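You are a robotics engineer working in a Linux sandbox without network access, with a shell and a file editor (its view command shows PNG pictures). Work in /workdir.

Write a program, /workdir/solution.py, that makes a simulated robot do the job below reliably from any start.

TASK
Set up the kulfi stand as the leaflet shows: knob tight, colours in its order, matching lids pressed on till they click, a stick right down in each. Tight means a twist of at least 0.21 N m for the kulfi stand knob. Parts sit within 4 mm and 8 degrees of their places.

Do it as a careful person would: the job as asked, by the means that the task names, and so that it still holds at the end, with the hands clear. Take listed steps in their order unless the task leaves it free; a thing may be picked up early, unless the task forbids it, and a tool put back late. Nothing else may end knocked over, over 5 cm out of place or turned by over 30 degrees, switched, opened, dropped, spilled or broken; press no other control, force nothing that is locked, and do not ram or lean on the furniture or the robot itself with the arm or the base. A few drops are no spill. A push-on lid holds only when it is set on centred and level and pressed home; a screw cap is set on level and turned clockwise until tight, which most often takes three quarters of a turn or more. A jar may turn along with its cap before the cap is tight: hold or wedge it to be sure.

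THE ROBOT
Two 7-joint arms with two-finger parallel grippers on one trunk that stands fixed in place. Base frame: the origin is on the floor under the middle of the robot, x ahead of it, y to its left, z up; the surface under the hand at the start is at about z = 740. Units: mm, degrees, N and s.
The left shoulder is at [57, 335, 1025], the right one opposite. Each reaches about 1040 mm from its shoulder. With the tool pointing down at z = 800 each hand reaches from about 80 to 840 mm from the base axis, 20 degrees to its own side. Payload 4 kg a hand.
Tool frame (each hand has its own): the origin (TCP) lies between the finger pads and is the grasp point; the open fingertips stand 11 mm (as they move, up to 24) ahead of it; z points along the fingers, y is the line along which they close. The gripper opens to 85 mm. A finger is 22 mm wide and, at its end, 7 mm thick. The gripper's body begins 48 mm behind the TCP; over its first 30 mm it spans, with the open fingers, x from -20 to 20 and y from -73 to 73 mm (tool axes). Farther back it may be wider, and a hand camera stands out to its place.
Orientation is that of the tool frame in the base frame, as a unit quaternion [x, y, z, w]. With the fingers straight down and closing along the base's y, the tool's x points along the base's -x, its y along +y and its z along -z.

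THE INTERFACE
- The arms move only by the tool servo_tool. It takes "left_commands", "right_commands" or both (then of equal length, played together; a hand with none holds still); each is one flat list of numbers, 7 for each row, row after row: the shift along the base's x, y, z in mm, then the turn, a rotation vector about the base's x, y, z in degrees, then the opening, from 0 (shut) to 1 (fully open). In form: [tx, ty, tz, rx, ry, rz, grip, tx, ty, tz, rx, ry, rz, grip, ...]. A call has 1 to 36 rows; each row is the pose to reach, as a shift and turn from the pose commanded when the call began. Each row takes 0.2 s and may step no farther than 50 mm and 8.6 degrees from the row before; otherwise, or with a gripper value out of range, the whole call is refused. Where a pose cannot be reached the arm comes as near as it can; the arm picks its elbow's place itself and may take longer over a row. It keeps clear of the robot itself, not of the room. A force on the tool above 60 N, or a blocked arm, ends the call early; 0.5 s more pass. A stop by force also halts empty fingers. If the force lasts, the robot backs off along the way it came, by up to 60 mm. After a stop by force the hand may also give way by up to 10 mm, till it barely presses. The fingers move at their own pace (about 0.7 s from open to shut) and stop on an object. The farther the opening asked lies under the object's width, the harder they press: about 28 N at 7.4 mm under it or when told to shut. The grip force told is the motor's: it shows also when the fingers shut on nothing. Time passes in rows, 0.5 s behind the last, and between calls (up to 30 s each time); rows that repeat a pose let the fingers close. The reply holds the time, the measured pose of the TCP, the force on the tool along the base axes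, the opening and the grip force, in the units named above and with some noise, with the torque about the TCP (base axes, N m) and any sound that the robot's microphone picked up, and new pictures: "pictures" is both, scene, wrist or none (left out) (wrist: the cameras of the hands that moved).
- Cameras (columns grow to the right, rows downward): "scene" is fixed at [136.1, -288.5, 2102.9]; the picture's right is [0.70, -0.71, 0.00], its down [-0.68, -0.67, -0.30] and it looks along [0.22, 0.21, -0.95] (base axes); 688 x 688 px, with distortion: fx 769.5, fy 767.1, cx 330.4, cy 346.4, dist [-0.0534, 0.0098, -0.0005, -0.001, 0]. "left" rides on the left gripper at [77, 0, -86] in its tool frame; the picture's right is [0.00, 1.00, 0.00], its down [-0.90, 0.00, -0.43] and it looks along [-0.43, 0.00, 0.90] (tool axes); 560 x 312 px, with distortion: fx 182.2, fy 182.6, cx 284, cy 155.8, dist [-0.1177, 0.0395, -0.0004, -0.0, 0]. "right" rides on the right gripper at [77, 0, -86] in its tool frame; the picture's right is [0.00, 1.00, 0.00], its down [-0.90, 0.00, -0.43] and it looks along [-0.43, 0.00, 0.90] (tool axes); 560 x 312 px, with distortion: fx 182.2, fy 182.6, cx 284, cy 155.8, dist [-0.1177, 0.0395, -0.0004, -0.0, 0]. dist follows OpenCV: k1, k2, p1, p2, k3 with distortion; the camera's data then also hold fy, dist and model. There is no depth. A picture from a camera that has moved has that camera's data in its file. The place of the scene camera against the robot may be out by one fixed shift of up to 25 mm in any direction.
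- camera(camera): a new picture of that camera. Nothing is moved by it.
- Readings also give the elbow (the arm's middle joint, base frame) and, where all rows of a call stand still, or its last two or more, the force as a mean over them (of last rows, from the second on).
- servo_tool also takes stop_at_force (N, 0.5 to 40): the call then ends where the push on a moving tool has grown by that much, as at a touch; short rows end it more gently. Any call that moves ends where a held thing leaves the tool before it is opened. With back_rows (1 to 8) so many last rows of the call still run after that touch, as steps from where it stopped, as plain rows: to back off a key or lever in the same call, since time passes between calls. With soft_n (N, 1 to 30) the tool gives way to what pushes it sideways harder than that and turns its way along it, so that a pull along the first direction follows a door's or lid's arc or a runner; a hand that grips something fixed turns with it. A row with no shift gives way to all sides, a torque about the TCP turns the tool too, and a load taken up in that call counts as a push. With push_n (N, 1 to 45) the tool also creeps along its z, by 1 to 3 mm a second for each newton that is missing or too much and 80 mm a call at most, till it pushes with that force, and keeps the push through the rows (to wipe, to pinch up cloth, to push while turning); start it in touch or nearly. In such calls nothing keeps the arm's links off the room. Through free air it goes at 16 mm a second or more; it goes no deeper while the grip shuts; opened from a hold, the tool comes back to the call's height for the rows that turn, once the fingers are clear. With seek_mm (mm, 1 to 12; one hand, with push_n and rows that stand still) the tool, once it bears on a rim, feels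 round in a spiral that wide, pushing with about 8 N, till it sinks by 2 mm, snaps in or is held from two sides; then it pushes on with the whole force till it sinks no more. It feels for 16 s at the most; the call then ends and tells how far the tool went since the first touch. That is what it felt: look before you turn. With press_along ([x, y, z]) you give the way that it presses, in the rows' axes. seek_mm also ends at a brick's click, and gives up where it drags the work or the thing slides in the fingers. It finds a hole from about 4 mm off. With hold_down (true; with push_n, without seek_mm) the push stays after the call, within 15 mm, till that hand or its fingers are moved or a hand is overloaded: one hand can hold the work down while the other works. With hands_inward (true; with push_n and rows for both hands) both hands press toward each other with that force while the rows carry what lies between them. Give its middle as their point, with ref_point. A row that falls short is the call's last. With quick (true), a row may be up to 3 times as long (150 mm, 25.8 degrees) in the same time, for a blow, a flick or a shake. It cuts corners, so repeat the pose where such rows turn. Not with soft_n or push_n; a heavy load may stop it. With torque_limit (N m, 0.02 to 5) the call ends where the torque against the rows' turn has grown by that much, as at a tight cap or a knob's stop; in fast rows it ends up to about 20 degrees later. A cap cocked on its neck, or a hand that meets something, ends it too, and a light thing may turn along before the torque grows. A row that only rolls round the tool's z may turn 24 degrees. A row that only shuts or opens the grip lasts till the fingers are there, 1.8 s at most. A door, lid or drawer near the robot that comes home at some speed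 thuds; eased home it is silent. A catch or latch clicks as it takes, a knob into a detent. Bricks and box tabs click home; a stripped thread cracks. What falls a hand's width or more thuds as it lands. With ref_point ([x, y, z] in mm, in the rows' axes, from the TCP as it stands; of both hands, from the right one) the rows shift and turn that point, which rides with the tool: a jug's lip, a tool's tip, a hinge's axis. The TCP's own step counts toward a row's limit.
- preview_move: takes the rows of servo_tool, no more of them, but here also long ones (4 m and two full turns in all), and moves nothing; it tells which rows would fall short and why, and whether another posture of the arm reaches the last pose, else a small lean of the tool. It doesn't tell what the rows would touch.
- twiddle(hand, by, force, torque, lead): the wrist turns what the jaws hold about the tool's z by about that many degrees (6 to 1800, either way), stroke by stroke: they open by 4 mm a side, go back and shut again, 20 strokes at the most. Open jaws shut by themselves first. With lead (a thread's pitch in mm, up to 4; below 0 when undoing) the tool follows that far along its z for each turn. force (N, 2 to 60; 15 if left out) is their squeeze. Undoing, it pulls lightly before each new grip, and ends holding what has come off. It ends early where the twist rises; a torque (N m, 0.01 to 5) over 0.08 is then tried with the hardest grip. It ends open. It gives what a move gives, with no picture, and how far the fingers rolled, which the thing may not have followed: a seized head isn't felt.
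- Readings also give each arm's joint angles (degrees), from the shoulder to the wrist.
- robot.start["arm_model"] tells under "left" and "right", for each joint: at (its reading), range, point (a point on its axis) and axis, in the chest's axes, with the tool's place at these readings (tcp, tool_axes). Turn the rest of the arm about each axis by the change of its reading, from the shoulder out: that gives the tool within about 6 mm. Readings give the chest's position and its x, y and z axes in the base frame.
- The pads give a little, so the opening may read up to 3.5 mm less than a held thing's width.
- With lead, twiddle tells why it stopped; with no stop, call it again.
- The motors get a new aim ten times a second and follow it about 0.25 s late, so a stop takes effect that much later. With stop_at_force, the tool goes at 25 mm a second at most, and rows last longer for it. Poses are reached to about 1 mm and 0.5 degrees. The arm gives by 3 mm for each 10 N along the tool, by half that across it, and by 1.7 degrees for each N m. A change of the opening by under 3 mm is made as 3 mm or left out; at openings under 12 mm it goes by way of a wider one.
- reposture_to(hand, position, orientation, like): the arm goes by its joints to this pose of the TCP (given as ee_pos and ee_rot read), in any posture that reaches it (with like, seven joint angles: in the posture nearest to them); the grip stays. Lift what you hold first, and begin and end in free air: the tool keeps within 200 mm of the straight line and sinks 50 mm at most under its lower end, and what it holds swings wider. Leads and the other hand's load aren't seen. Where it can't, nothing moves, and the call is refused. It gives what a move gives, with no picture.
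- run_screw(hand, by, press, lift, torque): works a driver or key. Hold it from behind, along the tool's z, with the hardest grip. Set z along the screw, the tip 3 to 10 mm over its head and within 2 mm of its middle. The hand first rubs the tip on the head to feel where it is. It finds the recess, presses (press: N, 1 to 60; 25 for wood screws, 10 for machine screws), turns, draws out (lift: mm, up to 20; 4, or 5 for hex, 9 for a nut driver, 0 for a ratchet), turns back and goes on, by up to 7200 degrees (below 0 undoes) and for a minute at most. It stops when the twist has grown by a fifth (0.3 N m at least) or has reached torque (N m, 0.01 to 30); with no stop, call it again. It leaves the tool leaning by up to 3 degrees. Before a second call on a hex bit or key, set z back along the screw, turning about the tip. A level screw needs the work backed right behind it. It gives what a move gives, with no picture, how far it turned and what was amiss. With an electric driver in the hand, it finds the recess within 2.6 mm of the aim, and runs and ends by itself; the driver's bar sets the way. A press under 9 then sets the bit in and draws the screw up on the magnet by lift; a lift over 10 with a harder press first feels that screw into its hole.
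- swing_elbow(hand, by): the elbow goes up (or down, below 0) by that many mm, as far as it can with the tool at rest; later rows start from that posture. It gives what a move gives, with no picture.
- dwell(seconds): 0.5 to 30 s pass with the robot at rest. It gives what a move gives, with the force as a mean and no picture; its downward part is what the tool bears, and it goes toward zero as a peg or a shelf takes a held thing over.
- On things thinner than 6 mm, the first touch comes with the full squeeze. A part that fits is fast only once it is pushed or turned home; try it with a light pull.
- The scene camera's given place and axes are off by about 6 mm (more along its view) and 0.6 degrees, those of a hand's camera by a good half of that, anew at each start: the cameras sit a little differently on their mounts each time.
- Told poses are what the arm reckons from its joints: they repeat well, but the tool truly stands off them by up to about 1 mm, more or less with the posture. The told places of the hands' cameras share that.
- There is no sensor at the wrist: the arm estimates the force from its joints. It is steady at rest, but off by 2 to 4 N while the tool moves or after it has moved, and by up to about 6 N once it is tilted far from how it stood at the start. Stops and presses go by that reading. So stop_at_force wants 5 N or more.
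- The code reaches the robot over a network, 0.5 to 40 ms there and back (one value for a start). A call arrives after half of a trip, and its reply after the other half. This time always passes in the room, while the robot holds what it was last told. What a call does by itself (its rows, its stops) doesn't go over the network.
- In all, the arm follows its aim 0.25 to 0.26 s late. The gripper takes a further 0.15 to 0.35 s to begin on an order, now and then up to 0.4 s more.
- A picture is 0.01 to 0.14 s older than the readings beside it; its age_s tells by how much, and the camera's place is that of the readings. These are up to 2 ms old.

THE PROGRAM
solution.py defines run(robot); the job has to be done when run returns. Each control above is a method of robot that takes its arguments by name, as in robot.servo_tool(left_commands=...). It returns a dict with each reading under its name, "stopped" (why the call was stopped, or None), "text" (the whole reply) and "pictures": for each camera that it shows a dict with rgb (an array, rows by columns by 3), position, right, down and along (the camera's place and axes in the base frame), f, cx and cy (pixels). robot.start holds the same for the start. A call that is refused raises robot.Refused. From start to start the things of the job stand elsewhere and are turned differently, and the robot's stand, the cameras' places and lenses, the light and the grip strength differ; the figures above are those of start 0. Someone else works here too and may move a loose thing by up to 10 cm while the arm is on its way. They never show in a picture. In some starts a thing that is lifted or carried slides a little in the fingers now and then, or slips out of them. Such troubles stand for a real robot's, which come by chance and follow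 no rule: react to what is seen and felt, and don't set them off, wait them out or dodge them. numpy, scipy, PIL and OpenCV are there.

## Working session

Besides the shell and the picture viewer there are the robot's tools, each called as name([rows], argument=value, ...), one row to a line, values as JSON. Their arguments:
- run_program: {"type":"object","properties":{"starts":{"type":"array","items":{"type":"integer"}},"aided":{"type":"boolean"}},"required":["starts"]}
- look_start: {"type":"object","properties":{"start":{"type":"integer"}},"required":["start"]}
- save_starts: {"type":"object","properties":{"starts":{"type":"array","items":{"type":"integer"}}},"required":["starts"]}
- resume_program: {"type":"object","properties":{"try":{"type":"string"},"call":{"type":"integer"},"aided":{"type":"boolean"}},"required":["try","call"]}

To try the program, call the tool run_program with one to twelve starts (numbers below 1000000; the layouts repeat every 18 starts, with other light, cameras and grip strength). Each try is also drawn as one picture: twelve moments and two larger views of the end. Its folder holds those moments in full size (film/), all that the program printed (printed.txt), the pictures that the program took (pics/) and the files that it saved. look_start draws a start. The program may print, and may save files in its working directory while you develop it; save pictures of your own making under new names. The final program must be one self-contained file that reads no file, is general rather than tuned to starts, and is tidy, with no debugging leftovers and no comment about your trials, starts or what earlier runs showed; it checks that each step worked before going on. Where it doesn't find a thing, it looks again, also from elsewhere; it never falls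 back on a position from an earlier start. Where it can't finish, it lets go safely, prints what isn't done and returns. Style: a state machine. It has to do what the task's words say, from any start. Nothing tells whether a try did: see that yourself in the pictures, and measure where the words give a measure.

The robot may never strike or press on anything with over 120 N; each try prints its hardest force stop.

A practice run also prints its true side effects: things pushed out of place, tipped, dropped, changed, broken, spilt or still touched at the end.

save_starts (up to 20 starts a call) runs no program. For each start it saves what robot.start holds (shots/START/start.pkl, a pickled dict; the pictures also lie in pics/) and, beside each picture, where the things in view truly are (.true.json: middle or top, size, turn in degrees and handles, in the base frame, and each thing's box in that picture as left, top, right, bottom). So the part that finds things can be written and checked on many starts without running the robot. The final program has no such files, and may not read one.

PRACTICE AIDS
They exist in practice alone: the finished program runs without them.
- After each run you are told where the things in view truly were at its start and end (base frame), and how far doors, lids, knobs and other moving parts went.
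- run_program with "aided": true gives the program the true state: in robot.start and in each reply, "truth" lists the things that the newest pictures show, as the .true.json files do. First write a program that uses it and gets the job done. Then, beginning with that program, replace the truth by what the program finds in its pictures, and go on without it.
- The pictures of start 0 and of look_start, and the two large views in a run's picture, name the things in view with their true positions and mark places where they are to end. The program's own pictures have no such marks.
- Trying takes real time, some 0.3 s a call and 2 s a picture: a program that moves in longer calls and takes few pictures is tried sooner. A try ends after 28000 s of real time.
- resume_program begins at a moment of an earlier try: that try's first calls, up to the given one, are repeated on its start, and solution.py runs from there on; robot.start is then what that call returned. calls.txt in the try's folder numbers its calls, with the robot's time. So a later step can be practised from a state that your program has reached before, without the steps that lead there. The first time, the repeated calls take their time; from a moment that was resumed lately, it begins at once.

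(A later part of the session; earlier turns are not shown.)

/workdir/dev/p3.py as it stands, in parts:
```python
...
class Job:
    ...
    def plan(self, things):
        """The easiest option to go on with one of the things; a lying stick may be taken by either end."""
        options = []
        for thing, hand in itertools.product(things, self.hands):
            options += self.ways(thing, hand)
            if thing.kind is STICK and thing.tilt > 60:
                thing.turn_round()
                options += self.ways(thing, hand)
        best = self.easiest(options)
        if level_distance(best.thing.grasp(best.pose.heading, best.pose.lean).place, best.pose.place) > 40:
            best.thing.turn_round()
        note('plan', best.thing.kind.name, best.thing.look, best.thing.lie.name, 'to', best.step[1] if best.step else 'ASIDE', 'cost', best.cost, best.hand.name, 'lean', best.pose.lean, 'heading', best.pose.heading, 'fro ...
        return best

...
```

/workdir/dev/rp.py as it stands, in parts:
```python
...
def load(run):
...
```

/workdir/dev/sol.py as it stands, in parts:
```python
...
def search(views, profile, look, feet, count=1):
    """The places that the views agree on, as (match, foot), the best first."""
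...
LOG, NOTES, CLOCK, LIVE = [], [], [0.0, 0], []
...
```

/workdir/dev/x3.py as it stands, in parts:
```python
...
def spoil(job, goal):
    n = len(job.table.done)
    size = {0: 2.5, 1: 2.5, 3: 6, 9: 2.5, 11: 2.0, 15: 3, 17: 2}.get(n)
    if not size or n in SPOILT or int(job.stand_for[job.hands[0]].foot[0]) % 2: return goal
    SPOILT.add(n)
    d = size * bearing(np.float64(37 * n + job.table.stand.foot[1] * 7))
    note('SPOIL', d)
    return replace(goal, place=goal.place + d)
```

```bash
cd /workdir; for k in 38 39 40; do echo "=== $k"; grep "PRINT\|FOUND\|plan .*ASTRAY\|INJECT\|aside \|STOP" runs/022_start$k/notes.txt | sed 's/ None TRUE/ TRUE/; s/holdlean/hl/; s/heading/h/; s/Pose(place=array//; s/np.float64//g; s/; the commanded pose is now the measured one//' | cut -c1-170; done
```

```text
=== 38
 433.2 #281 INJECT drop lid row 1 [ 545.8 -288.5  898.3]
 433.9 #282 PRINT PLACE: injected drop
 480.3 #307 FOUND lid green READY match 0.65 middle [ 549.36 -317.2   745.5 ] yaw 0.00 tilt 0.00 TRUE [449.0, -313.0, 749.0] tilt 0 d [100.4  -4.2  -3.5]
 656.4 #443 INJECT drop stick row 1 [ 652.7 -171.6 1019.5]
 657.2 #444 PRINT PLACE: injected drop
 696.9 #468 FOUND stick cane ASTRAY match 0.86 middle [ 620.98 -168.59  742.7 ] yaw -53.15 tilt 90.00 TRUE [621.0, -168.0, 743.0] tilt 90 d [-0.  -0.6 -0.3]
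 750.2 #505 INJECT drop stick row 0 [ 687.4 -268.9 1003.8]
 750.9 #506 PRINT PLACE: injected drop
 786.4 #530 FOUND stick cane ASTRAY match 0.89 middle [ 637.01 -271.22  742.7 ] yaw -53.48 tilt 90.00 TRUE [637.0, -271.0, 743.0] tilt 90 d [ 0.  -0.2 -0.3]
 803.6 #541 FOUND stick cane ASTRAY match 0.85 middle [ 621.06 -167.82  742.7 ] yaw -52.71 tilt 90.00 TRUE [621.0, -168.0, 743.0] tilt 90 d [ 0.1  0.2 -0.3]
 840.3 #568 plan stick cane ASTRAY to 3 cost 3.18 right lean 60 h -50.00 from [ 675.7  -323.46  742.7 ] hl -30.00
 860.6 #577 INJECT drop stick row 10 [ 575.7 -198.  1006.3]
 861.4 #578 PRINT PLACE: injected drop
 894.8 #601 FOUND stick cane ASTRAY match 0.89 middle [ 558.31 -171.16  742.7 ] yaw -52.86 tilt 90.00 TRUE [559.0, -172.0, 743.0] tilt 90 d [-0.7  0.8 -0.3]
 912.6 #611 FOUND stick cane ASTRAY match 0.86 middle [ 621.26 -168.18  742.7 ] yaw -52.82 tilt 90.00 TRUE [621.0, -168.0, 743.0] tilt 90 d [ 0.3 -0.2 -0.3]
 912.6 #612 plan stick cane ASTRAY to ASIDE cost 3.43 right lean 0 h -50.00 from [ 519.07 -119.34  742.7 ] hl 90.00
 933.3 #620 aside stick ([ 513.77, -367.34,  765.07]), h=(80.0), lean=(0.0)) tilt 90.00
 942.3 #624 aside left -0.77
 987.6 #651 FOUND stick cane ASTRAY match 0.88 middle [ 504.42 -417.91  742.7 ] yaw 79.89 tilt 90.00 TRUE [504.0, -418.0, 743.0] tilt 90 d [ 0.4  0.1 -0.3]
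1009.7 #662 FOUND stick cane ASTRAY match 0.87 middle [ 621.16 -168.49  742.7 ] yaw 127.16 tilt 90.00 TRUE [621.0, -168.0, 743.0] tilt 90 d [ 0.2 -0.5 -0.3]
1019.7 #665 plan stick cane ASTRAY to 4 cost 0.46 left lean 65 h -100.00 from [ 493.01 -481.91  742.7 ] hl -25.00
1036.7 #672 PRINT FETCH: the stick could not be taken
1083.2 #699 FOUND stick cane ASTRAY match 0.83 middle [ 505.7  -417.04  742.7 ] yaw -100.45 tilt 90.00 TRUE [505.0, -418.0, 743.0] tilt 90 d [ 0.7  1.  -0.3]
1105.0 #710 FOUND stick cane ASTRAY match 0.87 middle [ 621.1  -167.74  742.7 ] yaw -52.72 tilt 90.00 TRUE [621.0, -168.0, 743.0] tilt 90 d [ 0.1  0.3 -0.3]
1105.0 #711 plan stick cane ASTRAY to 3 cost 3.57 right lean 60 h -100.00 from [ 493.92 -480.97  742.7 ] hl -30.00
1173.6 #751 PRINT PLACE: the stick does not go into its place
1173.6 #752 aside stick ([ 581.  , -375.96,  821.91]), h=(-100.0), lean=(55.26286696257881)) tilt -70.00
1183.0 #755 aside left -3.81
1232.0 #781 FOUND stick cane ASTRAY match 0.86 middle [ 570.79 -431.83  742.7 ] yaw -98.77 tilt 90.00 TRUE [570.0, -432.0, 743.0] tilt 90 d [ 0.8  0.2 -0.3]
1250.1 #791 FOUND stick cane ASTRAY match 0.85 middle [ 620.88 -167.07  742.7 ] yaw 127.31 tilt 90.00 TRUE [621.0, -168.0, 743.0] tilt 90 d [-0.1  0.9 -0.3]
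1250.1 #792 plan stick cane ASTRAY to 3 cost 0.89 right lean 65 h -100.00 from [ 560.88 -496.07  742.7 ] hl -25.00
1297.3 #818 plan stick cane ASTRAY to ASIDE cost 14.46 right lean -10 h -70.00 from [ 660.28 -218.77  742.7 ] hl -100.00
1310.6 #824   STOP stopped in row 3 (right hand): the held thing left the tool
1311.9 #825 PRINT FETCH: the stick slipped out of the fingers
1316.4 #827 PRINT UNFOLD: it found no way there; nothing moved
1364.8 #850 FOUND stick cane ASTRAY match 0.86 middle [ 611.17 -175.26  742.7 ] yaw -70.04 tilt 90.00 TRUE [611.0, -176.0, 743.0] tilt 90 d [ 0.2  0.7 -0.3]
1364.8 #851 plan stick cane ASTRAY to ASIDE cost 4.71 right lean 25 h -60.00 from [ 588.99 -114.17  742.7 ] hl 115.00
1380.7 #858 aside stick ([ 512.27, -286.69,  767.37]), h=(-80.0), lean=(25.0)) tilt 90.00
1381.9 #859 INJECT drop stick row 0 [ 616.  -226.2  879. ]
1382.6 #860 PRINT SET_ASIDE: injected drop
1418.0 #883 FOUND stick cane ASTRAY match 0.86 middle [ 605.66 -188.21  742.7 ] yaw -60.30 tilt 90.00 TRUE [606.0, -188.0, 743.0] tilt 90 d [-0.3 -0.2 -0.3]
1418.0 #884 plan stick cane ASTRAY to ASIDE cost 4.02 right lean 30 h -60.00 from [ 573.46 -131.75  742.7 ] hl 120.00
1434.0 #891 aside stick ([ 551.5 , -353.78,  767.21]), h=(80.0), lean=(30.0)) tilt 90.00
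1443.2 #895 aside left -0.71
1489.2 #922 FOUND stick cane ASTRAY match 0.87 middle [ 542.84 -400.2   742.7 ] yaw 79.73 tilt 90.00 TRUE [543.0, -400.0, 743.0] tilt 90 d [-0.2 -0.2 -0.3]
1495.8 #924 plan stick cane ASTRAY to 4 cost 3.33 left lean 55 h -90.00 from [ 531.25 -464.16  742.7 ] hl -35.00
1512.3 #944 PRINT PLACE: no pose is within reach
1512.3 #945 aside stick ([652.55, 282.09, 763.39]), h=(-80.0), lean=(55.0)) tilt -90.00
1523.8 #948 aside left -0.99
1565.6 #974 FOUND stick cane ASTRAY match 0.81 middle [663.6  220.73 742.7 ] yaw 97.90 tilt 90.00 TRUE [663.0, 221.0, 743.0] tilt 90 d [ 0.6 -0.3 -0.3]
1565.6 #975 plan stick cane ASTRAY to 4 cost -1.41 left lean 65 h -80.00 from [672.54 156.35 742.7 ] hl -25.00
1612.2 #1001 PRINT the kulfi stand is set up
=== 39
  97.4 #57 INJECT drop knob row 0 [ 469.9 -113.3  906.6]
  98.2 #58 PRINT PLACE: injected drop
 134.4 #80 PRINT HUNT: the hand was stopped on its way
 180.1 #104 FOUND lid yellow ASTRAY match 0.85 middle [ 426.28 -261.89  745.5 ] yaw -180.00 tilt 180.00 TRUE [307.0, -157.0, 749.0] tilt 0 d [ 119.3 -104.9   -3.5]
 245.4 #150 FOUND knob dark ASTRAY match 0.42 middle [234.48 -62.81 863.  ] yaw 0.00 tilt 0.00 
 245.4 #151 plan knob dark ASTRAY to ASIDE cost -20.45 left lean 10 h -100.00 from [234.48 -62.81 850.  ] hl 10.00
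 264.1 #158 PRINT FETCH: the knob could not be taken
 310.8 #179 PRINT HUNT: the hand was stopped on its way
 348.3 #203 FOUND lid yellow ASTRAY match 0.95 middle [ 427.16 -262.08  745.5 ] yaw -180.00 tilt 180.00 TRUE [307.0, -157.0, 749.0] tilt 0 d [ 120.2 -105.1   -3.5]
 406.1 #243 PRINT a knob is not in sight
 456.0 #267 FOUND lid yellow ASTRAY match 0.95 middle [ 426.74 -262.07  745.5 ] yaw -180.00 tilt 180.00 TRUE [307.0, -157.0, 749.0] tilt 0 d [ 119.7 -105.1   -3.5]
 530.4 #312 FOUND knob dark ASTRAY match 0.43 middle [475.29 327.99 755.7 ] yaw 109.32 tilt 90.00 
 530.4 #313 plan knob dark ASTRAY to ASIDE cost 4.56 left lean -45 h 90.00 from [479.59 315.72 755.7 ] hl 45.00
 547.8 #319 PRINT FETCH: the knob could not be taken
 594.0 #343 FOUND lid yellow ASTRAY match 0.97 middle [ 426.96 -261.64  745.5 ] yaw -180.00 tilt 180.00 TRUE [307.0, -157.0, 749.0] tilt 0 d [ 120.  -104.6   -3.5]
 669.8 #389 FOUND knob dark ASTRAY match 0.36 middle [474.12 323.24 753.  ] yaw -180.00 tilt 180.00 
 669.8 #390 plan knob dark ASTRAY to ASIDE cost 16.47 right lean 55 h 90.00 from [474.12 323.24 766.  ] hl -125.00
 687.2 #397 PRINT FETCH: the knob could not be taken
 736.6 #421 FOUND lid yellow ASTRAY match 0.97 middle [ 426.86 -261.82  745.5 ] yaw -180.00 tilt 180.00 TRUE [307.0, -157.0, 749.0] tilt 0 d [ 119.9 -104.8   -3.5]
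 811.5 #463 FOUND knob dark ASTRAY match 0.37 middle [248.88 -52.56 790.92] yaw 0.00 tilt 0.00 
 811.5 #464 plan knob dark ASTRAY to ASIDE cost -20.59 right lean -5 h 30.00 from [248.88 -52.56 777.92] hl -5.00
 830.5 #470 PRINT FETCH: the knob could not be taken
 874.0 #493 FOUND lid yellow ASTRAY match 0.95 middle [ 426.97 -262.    745.5 ] yaw -180.00 tilt 180.00 TRUE [307.0, -157.0, 749.0] tilt 0 d [ 120.  -105.    -3.5]
 938.3 #536 FOUND knob dark ASTRAY match 0.39 middle [253.57 108.67 755.7 ] yaw -90.31 tilt 90.00 
 943.3 #538 plan knob dark ASTRAY to ASIDE cost -14.54 left lean -20 h -100.00 from [253.64 121.67 755.7 ] hl 70.00
 958.9 #545 PRINT FETCH: the knob could not be taken
1004.3 #570 FOUND lid yellow ASTRAY match 0.95 middle [ 427.18 -261.7   745.5 ] yaw -180.00 tilt 180.00 TRUE [307.0, -157.0, 749.0] tilt 0 d [ 120.2 -104.7   -3.5]
1071.8 #621 PRINT a knob is not in sight
1116.0 #644 FOUND lid yellow ASTRAY match 0.96 middle [ 426.99 -261.91  745.5 ] yaw -180.00 tilt 180.00 TRUE [307.0, -157.0, 749.0] tilt 0 d [ 120.  -104.9   -3.5]
1143.2 #657 PRINT HUNT: the hand was stopped on its way
1182.8 #681 FOUND lid yellow ASTRAY match 0.95 middle [ 426.88 -261.65  745.5 ] yaw -180.00 tilt 180.00 TRUE [307.0, -157.0, 749.0] tilt 0 d [ 119.9 -104.6   -3.5]
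1247.2 #723 PRINT a knob is not in sight
1291.5 #746 FOUND lid yellow ASTRAY match 0.95 middle [ 426.97 -261.92  745.5 ] yaw -180.00 tilt 180.00 TRUE [307.0, -157.0, 749.0] tilt 0 d [ 120.  -104.9   -3.5]
1319.8 #759 PRINT HUNT: the hand was stopped on its way
1320.6 #760 PRINT not done: knob, mould 1, mould 2, mould 3, mould 4, mould 5, mould 6, lid 1, lid 2, lid 3, lid 4, lid 5, lid 6, stick 1, stick 2, stick 3, stick 4, stic
=== 40
  75.8 #37 INJECT drop plate row 5 [503.6 241.9 897. ]
  76.5 #38 PRINT PLACE: injected drop
 119.4 #63 FOUND plate light READY match 0.86 middle [557.09 259.9  742.  ] yaw 0.00 tilt 0.00 TRUE [557.0, 260.0, 748.0] tilt 0 d [ 0.1 -0.1 -6. ]
 384.1 #251 INJECT drop lid row 1 [538.8 -94.2 893.9]
 384.8 #252 PRINT PLACE: injected drop
 427.4 #276 FOUND lid pink ASTRAY match 0.93 middle [ 593.07 -116.21  753.91] yaw -180.00 tilt 180.00 TRUE [396.0, -304.0, 749.0] tilt 0 d [197.1 187.8   4.9]
 475.4 #307 INJECT drop lid row 2 [ 505.5 -147.8  907.6]
 476.1 #308 PRINT PLACE: injected drop
 517.1 #331 FOUND lid pink ASTRAY match 0.93 middle [ 592.67 -116.25  753.96] yaw -180.00 tilt 180.00 TRUE [396.0, -304.0, 749.0] tilt 0 d [196.7 187.7   5. ]
 541.2 #342 FOUND lid green ASTRAY match 0.76 middle [ 516.02 -208.79  745.5 ] yaw -180.00 tilt 180.00 TRUE [396.0, -304.0, 749.0] tilt 0 d [120.   95.2  -3.5]
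 580.3 #365 plan lid green ASTRAY to ASIDE cost 4.03 left lean -45 h 80.00 from [ 516.02 -208.79  751.  ] hl 135.00
 601.3 #372 aside lid ([642.17, 283.21, 766.17]), h=(-80.0), lean=(75.0)) tilt 60.00
 613.5 #376 aside left 3.43
 676.0 #402 FOUND lid pink ASTRAY match 0.93 middle [ 592.89 -116.83  753.74] yaw -180.00 tilt 180.00 TRUE [396.0, -304.0, 749.0] tilt 0 d [196.9 187.2   4.7]
 700.0 #413 FOUND lid green ASTRAY match 0.83 middle [644.32 281.05 757.28] yaw 0.00 tilt 0.00 TRUE [396.0, -304.0, 749.0] tilt 0 d [248.3 585.1   8.3]
 700.0 #414 plan lid green ASTRAY to ASIDE cost -6.81 left lean 0 h -10.00 from [644.32 281.05 751.78] hl 0.00
 722.1 #420 aside lid ([525.8 , 320.  , 763.92]), h=(0.0), lean=(0.0)) tilt 0.00
 728.7 #424 aside left 11.18
 775.4 #451 FOUND lid pink ASTRAY match 0.93 middle [ 592.66 -116.45  753.98] yaw -180.00 tilt 180.00 TRUE [396.0, -304.0, 749.0] tilt 0 d [196.7 187.6   5. ]
 802.0 #463 FOUND lid green ASTRAY match 0.79 middle [526.73 318.91 756.37] yaw -180.00 tilt 180.00 TRUE [396.0, -304.0, 749.0] tilt 0 d [130.7 622.9   7.4]
 802.0 #464 plan lid green ASTRAY to ASIDE cost 2.91 left lean -45 h -60.00 from [526.73 318.91 761.87] hl 135.00
 822.0 #470 aside lid ([642.21, 283.21, 766.17]), h=(-80.0), lean=(75.0)) tilt 60.00
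 831.5 #473 aside left 1.93
 876.3 #499 FOUND lid pink ASTRAY match 0.95 middle [ 592.79 -116.45  753.98] yaw -180.00 tilt 180.00 TRUE [396.0, -304.0, 749.0] tilt 0 d [196.8 187.5   5. ]
 896.7 #510 FOUND lid green ASTRAY match 0.81 middle [655.99 219.09 756.78] yaw -180.00 tilt 180.00 TRUE [396.0, -304.0, 749.0] tilt 0 d [260.  523.1   7.8]
 896.7 #511 plan lid green ASTRAY to ASIDE cost 2.83 left lean -45 h 80.00 from [655.99 219.09 762.28] hl 135.00
 912.9 #517 aside lid ([641.68, 283.53, 766.17]), h=(-80.0), lean=(75.0)) tilt 60.00
 925.0 #521 aside left 2.73
 971.2 #547 FOUND lid pink ASTRAY match 0.94 middle [ 592.84 -116.32  754.08] yaw -180.00 tilt 180.00 TRUE [396.0, -304.0, 749.0] tilt 0 d [196.8 187.7   5.1]
 991.5 #558 FOUND lid green ASTRAY match 0.82 middle [639.61 216.36 755.99] yaw -180.00 tilt 180.00 TRUE [396.0, -304.0, 749.0] tilt 0 d [243.6 520.4   7. ]
 991.5 #559 plan lid green ASTRAY to ASIDE cost 2.78 left lean -45 h 80.00 from [639.61 216.36 761.49] hl 135.00
1007.7 #565 aside lid ([642.07, 283.06, 766.17]), h=(-80.0), lean=(75.0)) tilt 60.00
1019.8 #569 aside left 2.43
1067.5 #596 FOUND lid pink ASTRAY match 0.94 middle [ 592.81 -116.44  754.61] yaw -180.00 tilt 180.00 TRUE [396.0, -304.0, 749.0] tilt 0 d [196.8 187.6   5.6]
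1089.0 #607 FOUND lid green ASTRAY match 0.83 middle [649.41 223.39 756.57] yaw -180.00 tilt 180.00 TRUE [396.0, -304.0, 749.0] tilt 0 d [253.4 527.4   7.6]
1089.0 #608 plan lid green ASTRAY to ASIDE cost 2.80 left lean -45 h 80.00 from [649.41 223.39 762.07] hl 135.00
1106.0 #614 aside lid ([642.59, 283.81, 766.17]), h=(-80.0), lean=(75.0)) tilt 60.00
1118.2 #618 aside left 2.13
1166.7 #645 FOUND lid pink ASTRAY match 0.93 middle [ 592.91 -116.55  754.08] yaw -180.00 tilt 180.00 TRUE [396.0, -304.0, 749.0] tilt 0 d [196.9 187.4   5.1]
1187.4 #656 FOUND lid green ASTRAY match 0.84 middle [658.41 200.04 756.31] yaw -180.00 tilt 180.00 TRUE [396.0, -304.0, 749.0] tilt 0 d [262.4 504.    7.3]
1187.4 #657 plan lid green ASTRAY to ASIDE cost 2.77 left lean -45 h 80.00 from [658.41 200.04 761.81] hl 135.00
1204.2 #663 aside lid ([641.7 , 284.07, 766.17]), h=(-80.0), lean=(75.0)) tilt 60.00
1216.3 #667 aside left 2.33
1262.6 #694 FOUND lid pink ASTRAY match 0.95 middle [ 592.76 -116.41  754.02] yaw -180.00 tilt 180.00 TRUE [396.0, -304.0, 749.0] tilt 0 d [196.8 187.6   5. ]
1283.9 #705 FOUND lid green ASTRAY match 0.82 middle [659.67 207.77 756.81] yaw -180.00 tilt 180.00 TRUE [396.0, -304.0, 749.0] tilt 0 d [263.7 511.8   7.8]
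1283.9 #706 plan lid green ASTRAY to ASIDE cost 2.78 left lean -45 h 80.00 from [659.67 207.77 762.31] hl 135.00
1301.0 #712 aside lid ([642.22, 283.5 , 766.17]), h=(-80.0), lean=(75.0)) tilt 60.00
1313.0 #716 aside left 2.13
1361.4 #743 FOUND lid pink ASTRAY match 0.94 middle [ 592.95 -116.17  754.47] yaw -180.00 tilt 180.00 TRUE [396.0, -304.0, 749.0] tilt 0 d [196.9 187.8   5.5]
1382.4 #754 FOUND lid green ASTRAY match 0.83 middle [663.81 199.34 756.7 ] yaw -180.00 tilt 180.00 TRUE [396.0, -304.0, 749.0] tilt 0 d [267.8 503.3   7.7]
1382.4 #755 plan lid green ASTRAY to ASIDE cost 2.77 left lean -45 h 80.00 from [663.81 199.34 762.2 ] hl 135.00
1399.2 #761 aside lid ([642.25, 283.31, 766.17]), h=(-80.0), lean=(75.0)) tilt 60.00
1411.4 #765 aside left 1.23
1459.3 #791 FOUND lid pink ASTRAY match 0.94 middle [ 592.78 -116.33  754.48] yaw -180.00 tilt 180.00 TRUE [396.0, -304.0, 749.0] tilt 0 d [196.8 187.7   5.5]
1481.2 #802 FOUND lid green ASTRAY match 0.82 middle [659.63 209.13 757.36] yaw -180.00 tilt 180.00 TRUE [396.0, -304.0, 749.0] tilt 0 d [263.6 513.1   8.4]
1481.2 #803 plan lid green ASTRAY to ASIDE cost 2.80 left lean -45 h 80.00 from [659.63 209.13 762.86] hl 135.00
1496.5 #808   STOP stopped in row 3 (left hand): the held thing left the tool
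1498.0 #809 PRINT FETCH: the lid slipped out of the fingers
1541.0 #834 FOUND lid pink ASTRAY match 0.94 middle [ 592.86 -116.35  754.38] yaw -180.00 tilt 180.00 TRUE [396.0, -304.0, 749.0] tilt 0 d [196.9 187.7   5.4]
1561.7 #845 FOUND lid green ASTRAY match 0.84 middle [678.96 198.54 756.83] yaw -180.00 tilt 180.00 TRUE [396.0, -304.0, 749.0] tilt 0 d [283.  502.5   7.8]
1561.7 #846 plan lid green ASTRAY to ASIDE cost 2.90 left lean -45 h 90.00 from [678.96 198.54 762.33] hl 135.00
1582.8 #853 aside lid ([642.31, 282.57, 766.17]), h=(-80.0), lean=(75.0)) tilt 60.00
1595.1 #857 aside left 1.83
1642.8 #884 FOUND lid pink ASTRAY match 0.93 middle [ 593.16 -116.29  754.7 ] yaw -180.00 tilt 180.00 TRUE [396.0, -304.0, 749.0] tilt 0 d [197.2 187.7   5.7]
```

```bash
cd /workdir/dev; cat > t25.py <<'E'
import pickle,glob,re,numpy as np
np.set_printoptions(precision=0,suppress=True)
for f in sorted(glob.glob('/workdir/runs/0[12]*_start*/log.pkl')):
    try: LOG,SN=pickle.load(open(f,'rb'))
    except Exception as e: continue
    last=None; n=0; out=[]
    for i,(name,kw,r) in enumerate(LOG):
        if name!='servo_tool' or isinstance(r,str): continue
        h='left' if 'left_commands' in kw else 'right'
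        rows=np.array(kw[h+'_commands']).reshape(-1,7)
        if len(rows)==1 and rows[0,6]==0 and r[h+'_gripper_width']>3 and r[h+'_ee_pos'][2]<(900 if r[h+'_gripper_width']<8 else 830):
            last=(i,r['time'],np.array(r[h+'_ee_pos']),r[h+'_gripper_width']); n+=1
        if 'left the tool' in str(r.get('stopped')) and last:
            d=np.array(r[h+'_ee_pos'])-last[2]
            out.append('   #%d w %.0f grasp no %d dt %.1f calls %d row %s/%d  rise %.0f across %.0f'%(i,last[3],n,r['time']-last[1],i-last[0],re.search(r'row (\d+)',r['stopped']).group(1),len(rows),d[2],np.hypot(*d[:2])))
    print(f.split('/')[3],'grasps',n); 
    for o in out: print(o)
E
python t25.py
```

```text
015_start18 grasps 19
015_start19 grasps 7
   #131 w 41 grasp no 5 dt 3.8 calls 2 row 15/22  rise 111 across 277
015_start20 grasps 22
   #256 w 47 grasp no 11 dt 1.2 calls 2 row 4/20  rise 70 across 0
   #466 w 5 grasp no 22 dt 1.3 calls 2 row 5/14  rise 97 across 0
015_start21 grasps 22
015_start22 grasps 7
015_start23 grasps 8
   #133 w 42 grasp no 4 dt 1.8 calls 2 row 7/14  rise 113 across 6
   #194 w 41 grasp no 8 dt 1.6 calls 2 row 6/18  rise 112 across 1
015_start24 grasps 3
   #138 w 30 grasp no 3 dt 132.7 calls 56 row 7/12  rise 168 across 211
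015_start25 grasps 4
   #148 w 41 grasp no 4 dt 1.5 calls 2 row 5/16  rise 102 across 1
015_start26 grasps 7
015_start27 grasps 20
016_start19 grasps 12
   #42 w 42 grasp no 4 dt 8.1 calls 5 row 6/29  rise 91 across 0
   #80 w 41 grasp no 8 dt 1.5 calls 2 row 5/15  rise 111 across 0
016_start20 grasps 12
   #19 w 41 grasp no 2 dt 1.5 calls 2 row 6/21  rise 113 across 0
   #68 w 40 grasp no 7 dt 2.2 calls 2 row 9/15  rise 120 across 62
   #96 w 41 grasp no 10 dt 2.9 calls 2 row 12/14  rise 136 across 142
016_start23 grasps 12
016_start24 grasps 12
016_start25 grasps 12
   #69 w 42 grasp no 7 dt 1.5 calls 2 row 5/20  rise 103 across 0
   #87 w 42 grasp no 9 dt 3.1 calls 2 row 13/13  rise 140 across 151
016_start28 grasps 12
   #18 w 42 grasp no 2 dt 1.9 calls 2 row 7/18  rise 113 across 10
   #27 w 42 grasp no 3 dt 1.4 calls 2 row 6/20  rise 113 across 1
   #106 w 40 grasp no 11 dt 3.1 calls 2 row 12/15  rise 132 across 139
016_start29 grasps 12
   #61 w 41 grasp no 6 dt 6.6 calls 4 row 10/12  rise 114 across 24
016_start30 grasps 12
017_start0 grasps 1
017_start1 grasps 3
017_start2 grasps 2
017_start3 grasps 3
017_start4 grasps 1
017_start5 grasps 1
018_start0 grasps 9
018_start1 grasps 10
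018_start2 grasps 11
018_start3 grasps 10
018_start4 grasps 10
   #66 w 48 grasp no 4 dt 3.8 calls 2 row 16/22  rise 126 across 155
018_start5 grasps 10
019_start0 grasps 9
019_start1 grasps 11
019_start2 grasps 10
019_start3 grasps 10
019_start4 grasps 10
019_start5 grasps 10
021_start18 grasps 20
021_start20 grasps 20
021_start21 grasps 20
021_start22 grasps 20
021_start23 grasps 13
   #35 w 26 grasp no 1 dt 1.6 calls 1 row 6/8  rise 92 across 0
   #214 w 42 grasp no 7 dt 2.0 calls 1 row 9/9  rise 112 across 80
   #261 w 41 grasp no 8 dt 4.2 calls 3 row 8/13  rise 112 across 177
021_start24 grasps 26
   #147 w 41 grasp no 4 dt 1.9 calls 1 row 7/9  rise 98 across 85
   #425 w 49 grasp no 15 dt 2.7 calls 3 row 1/13  rise 113 across 69
   #839 w 6 grasp no 25 dt 0.9 calls 1 row 3/10  rise 15 across 4
   #992 w 6 grasp no 26 dt 2.0 calls 1 row 7/10  rise 114 across 48
021_start25 grasps 23
   #179 w 41 grasp no 6 dt 1.9 calls 1 row 7/10  rise 86 across 88
   #418 w 48 grasp no 16 dt 3.7 calls 3 row 6/13  rise 135 across 137
021_start26 grasps 20
021_start27 grasps 20
021_start28 grasps 20
022_start31 grasps 30
   #425 w 48 grasp no 17 dt 4.3 calls 5 row 9/23  rise 121 across 6
   #814 w 5 grasp no 28 dt 2.0 calls 2 row 7/8  rise 102 across 0
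022_start32 grasps 27
   #609 w 49 grasp no 18 dt 11.6 calls 5 row 5/5  rise 18 across 54
   #662 w 48 grasp no 19 dt 0.8 calls 1 row 3/9  rise 9 across 1
   #830 w 48 grasp no 22 dt 2.2 calls 1 row 7/8  rise 99 across 0
022_start33 grasps 19
   #39 w 26 grasp no 1 dt 6.7 calls 5 row 9/9  rise 108 across 269
   #285 w 42 grasp no 9 dt 2.0 calls 1 row 8/8  rise 112 across 39
022_start34 grasps 14
022_start35 grasps 26
   #785 w 46 grasp no 22 dt 0.7 calls 1 row 2/8  rise 9 across 1
   #852 w 46 grasp no 23 dt 0.8 calls 1 row 2/8  rise 8 across 1
022_start36 grasps 33
022_start37 grasps 4
022_start38 grasps 30
   #824 w 5 grasp no 26 dt 1.0 calls 2 row 3/8  rise 19 across 0
022_start39 grasps 3
022_start40 grasps 25
   #808 w 46 grasp no 24 dt 0.9 calls 1 row 3/8  rise 10 across 1
```

```bash
cd /workdir/dev; cat mont.py; cat rp.py; ls /workdir/runs/022_start34/pics | sed -n '60,130p' | tr '\n' ' '; grep -n "guesses\|made out\|refined" /workdir/runs/022_start34/notes.txt | cut -c1-330 | head -30
```

```text
import sys,cv2,numpy as np
def mont(ims,out,cols=3,scale=1.0):
    ims=[cv2.resize(i,None,fx=scale,fy=scale,interpolation=cv2.INTER_CUBIC) for i in ims]
    H=max(i.shape[0] for i in ims);W=max(i.shape[1] for i in ims)
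    rows=(len(ims)+cols-1)//cols
    o=np.zeros((rows*H,cols*W,3),np.uint8)
    for k,i in enumerate(ims):
        o[k//cols*H:k//cols*H+i.shape[0],k%cols*W:k%cols*W+i.shape[1]]=i
    cv2.imwrite(out,o)
if __name__=='__main__':
    mont([cv2.imread(f) for f in sys.argv[4:]],sys.argv[1],int(sys.argv[2]),float(sys.argv[3]))
import pickle,glob,json,sys,os,numpy as np,cv2
from scipy.spatial.transform import Rotation as R
def load(run):
    LOG,SN=pickle.load(open('/workdir/runs/%s/log.pkl'%run,'rb'))
    files=sorted(glob.glob('/workdir/runs/%s/pics/*.png'%run),key=lambda f:int(os.path.basename(f).split('_')[0]))
    files=[f for f in files if not os.path.basename(f).startswith('000_')]
    pics={};k=0;last=LOG[0][2];state={}
    for i,(n,kw,r) in enumerate(LOG):
        if isinstance(r,str): continue
        if 'left_ee_pos' in r: last=r
        if n=='camera':
            assert files[k].endswith(kw['camera']+'.png'),(files[k],kw)
            pics[i]=files[k];k+=1;state[i]=last
    return LOG,SN,pics,state
if __name__=='__main__':
    LOG,SN,pics,state=load(sys.argv[1])
    print(' '.join(pics[int(i)] for i in sys.argv[2:]))
131_left.png 137_left.json 137_left.png 140_left.json 140_left.png 148_left.json 148_left.png 151_left.json 151_left.png 157_left.json 157_left.png 160_left.json 160_left.png 168_left.json 168_left.png 171_left.json 171_left.png 177_left.json 177_left.png 180_left.json 180_left.png 188_left.json 188_left.png 191_left.json 191_left.png 196_left.json 196_left.png 200_left.json 200_left.png 207_left.json 207_left.png 210_left.json 210_left.png 216_left.json 216_left.png 219_left.json 219_left.png 221_left.json 221_left.png 229_left.json 229_left.png 232_left.json 232_left.png 244_right.json 244_right.png 246_right.json 246_right.png 254_right.json 254_right.png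 257_right.json 257_right.png 265_right.json 265_right.png 267_right.json 267_right.png 275_right.json 275_right.png 278_right.json 278_right.png 288_right.json 288_right.png 290_right.json 290_right.png 297_right.json 297_right.png 300_right.json 300_right.png 310_left.json 310_left.png 312_left.json 312_left.png 214: 443.1 #296 guesses lid pink last [557.  20. 896.] [(0.42, [548.0, -56.0, 836.0]), (0.4, [551.0, -47.0, 851.0]), (0.29, [544.0, -53.0, 856.0]), (0.24, [561.0, -56.0, 786.0]), (0.04, [644.0, 29.0, 740.0]), (0.55, [557.0, 20.0, 760.0])]
215: 461.2 #306 made out 0.34 [550.41 -49.3  844.4 ] [0.24 0.16 0.96]
216: 461.2 #306 refined 1.00 0.20 [551.19 -48.   845.57] [0.16 0.05 0.99]
217: 480.5 #317 made out 0.41 [551.38 -45.85 845.53] [ 0.3   0.7  -0.64]
218: 480.5 #317 refined 0.90 0.07 [550.91 -46.85 845.16] [ 0.29  0.52 -0.8 ]
219: 497.6 #327 made out 0.25 [558.03 -51.96 835.28] [0.99 0.11 0.09]
220: 497.6 #327 refined 0.12 0.08 [558.02 -52.16 835.07] [0.95 0.19 0.23]
245: 545.6 #361 guesses lid pink last [557.  20. 896.] [(0.55, [606.0, 13.0, 832.0]), (0.43, [549.0, -50.0, 848.0]), (0.3, [558.0, -55.0, 807.0]), (0.3, [547.0, -47.0, 866.0]), (0.12, [650.0, 5.0, 740.0]), (0.03, [639.0, 48.0, 740.0]), (0.55, [557.0, 20.0, 760.0])]
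246: 564.0 #371 made out 0.23 [556.93 -57.17 838.06] [ 0.77 -0.61 -0.17]
247: 564.0 #371 refined 0.53 -0.19 [554.98 -56.86 837.16] [ 0.72 -0.62 -0.33]
248: 583.2 #382 made out 0.42 [550.53 -49.   840.69] [-0.13  0.2   0.97]
249: 583.2 #382 refined 1.00 -0.02 [550.86 -50.4  842.35] [-0.12  0.3   0.95]
250: 603.4 #394 made out 0.38 [548.5  -53.27 841.5 ] [0.48 0.62 0.62]
251: 603.4 #394 refined 0.70 0.19 [549.8  -51.41 842.41] [0.57 0.59 0.57]
261: 628.0 #409 guesses lid pink last [557.  20. 896.] [(0.53, [605.0, 16.0, 832.0]), (0.38, [545.0, -48.0, 858.0]), (0.36, [545.0, -48.0, 858.0]), (0.28, [556.0, -55.0, 815.0]), (0.09, [656.0, -17.0, 740.0]), (0.06, [656.0, 32.0, 740.0]), (0.55, [557.0, 20.0, 760.0])]
262: 646.9 #419 made out 0.42 [550.47 -51.65 843.3 ] [-0.14  0.36  0.92]
263: 646.9 #419 refined 0.86 0.22 [550.91 -51.71 842.93] [-0.07  0.37  0.93]
264: 665.3 #430 made out 0.47 [550.71 -49.16 843.21] [0.15 0.28 0.95]
265: 665.3 #430 refined 1.00 -0.02 [550.76 -49.68 842.33] [-0.04  0.36  0.93]
266: 680.2 #440 made out 0.44 [554.74 -19.34 825.83] [ 0.59 -0.31 -0.74]
267: 680.2 #440 refined 0.38 -0.10 [553.4  -18.21 824.96] [ 0.46 -0.17 -0.87]
```

```bash
cd /workdir/dev; python mont.py /workdir/v/a.png 2 1.4 $(python rp.py 022_start34 300 303 306 311) $(python rp.py 022_start33 443 446 2>/dev/null) 2>&1 | tail -3; python - <<'E'
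from rp import *
for run,a,b in (('022_start34',296,320),('022_start33',436,452),('022_start37',128,160),('022_start32',440,480),('022_start35',575,592),('022_start31',850,905)):
    LOG,SN,pics,state=load(run); print(run,[i for i in pics if a<=i<=b])
E
```

```text
  File "/workdir/dev/mont.py", line 4, in mont
    H=max(i.shape[0] for i in ims);W=max(i.shape[1] for i in ims)
ValueError: max() iterable argument is empty
022_start34 [296, 299, 302, 306, 310, 313, 317]
022_start33 [437, 439, 442, 445, 449]
022_start37 [128, 131, 133, 136, 139, 143, 146, 150, 153, 158]
022_start32 [442, 445, 448, 451, 454, 457, 461, 465, 469, 472, 476]
022_start35 [575, 578, 580, 584, 587, 590]
022_start31 [850, 853, 857, 861, 864, 867, 871, 874, 877, 881, 885, 889, 893, 897, 900, 903]Traceback (most recent call last):
  File "/workdir/dev/rp.py", line 17, in <module>
    print(' '.join(pics[int(i)] for i in sys.argv[2:]))
          ~~~~~~~~^^^^^^^^^^^^^^^^^^^^^^^^^^^^^^^^^^^^
  File "/workdir/dev/rp.py", line 17, in <genexpr>
    print(' '.join(pics[int(i)] for i in sys.argv[2:]))
                   ~~~~^^^^^^^^
KeyError: 300
```

```bash
cd /workdir/dev; python mont.py /workdir/v/a.png 3 1.15 $(python rp.py 022_start34 299 302 306) $(python rp.py 022_start33 442 445 449) $(python rp.py 022_start37 139 143 146) $(python rp.py 022_start35 584 587 590)
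```

```text
(no output)
```

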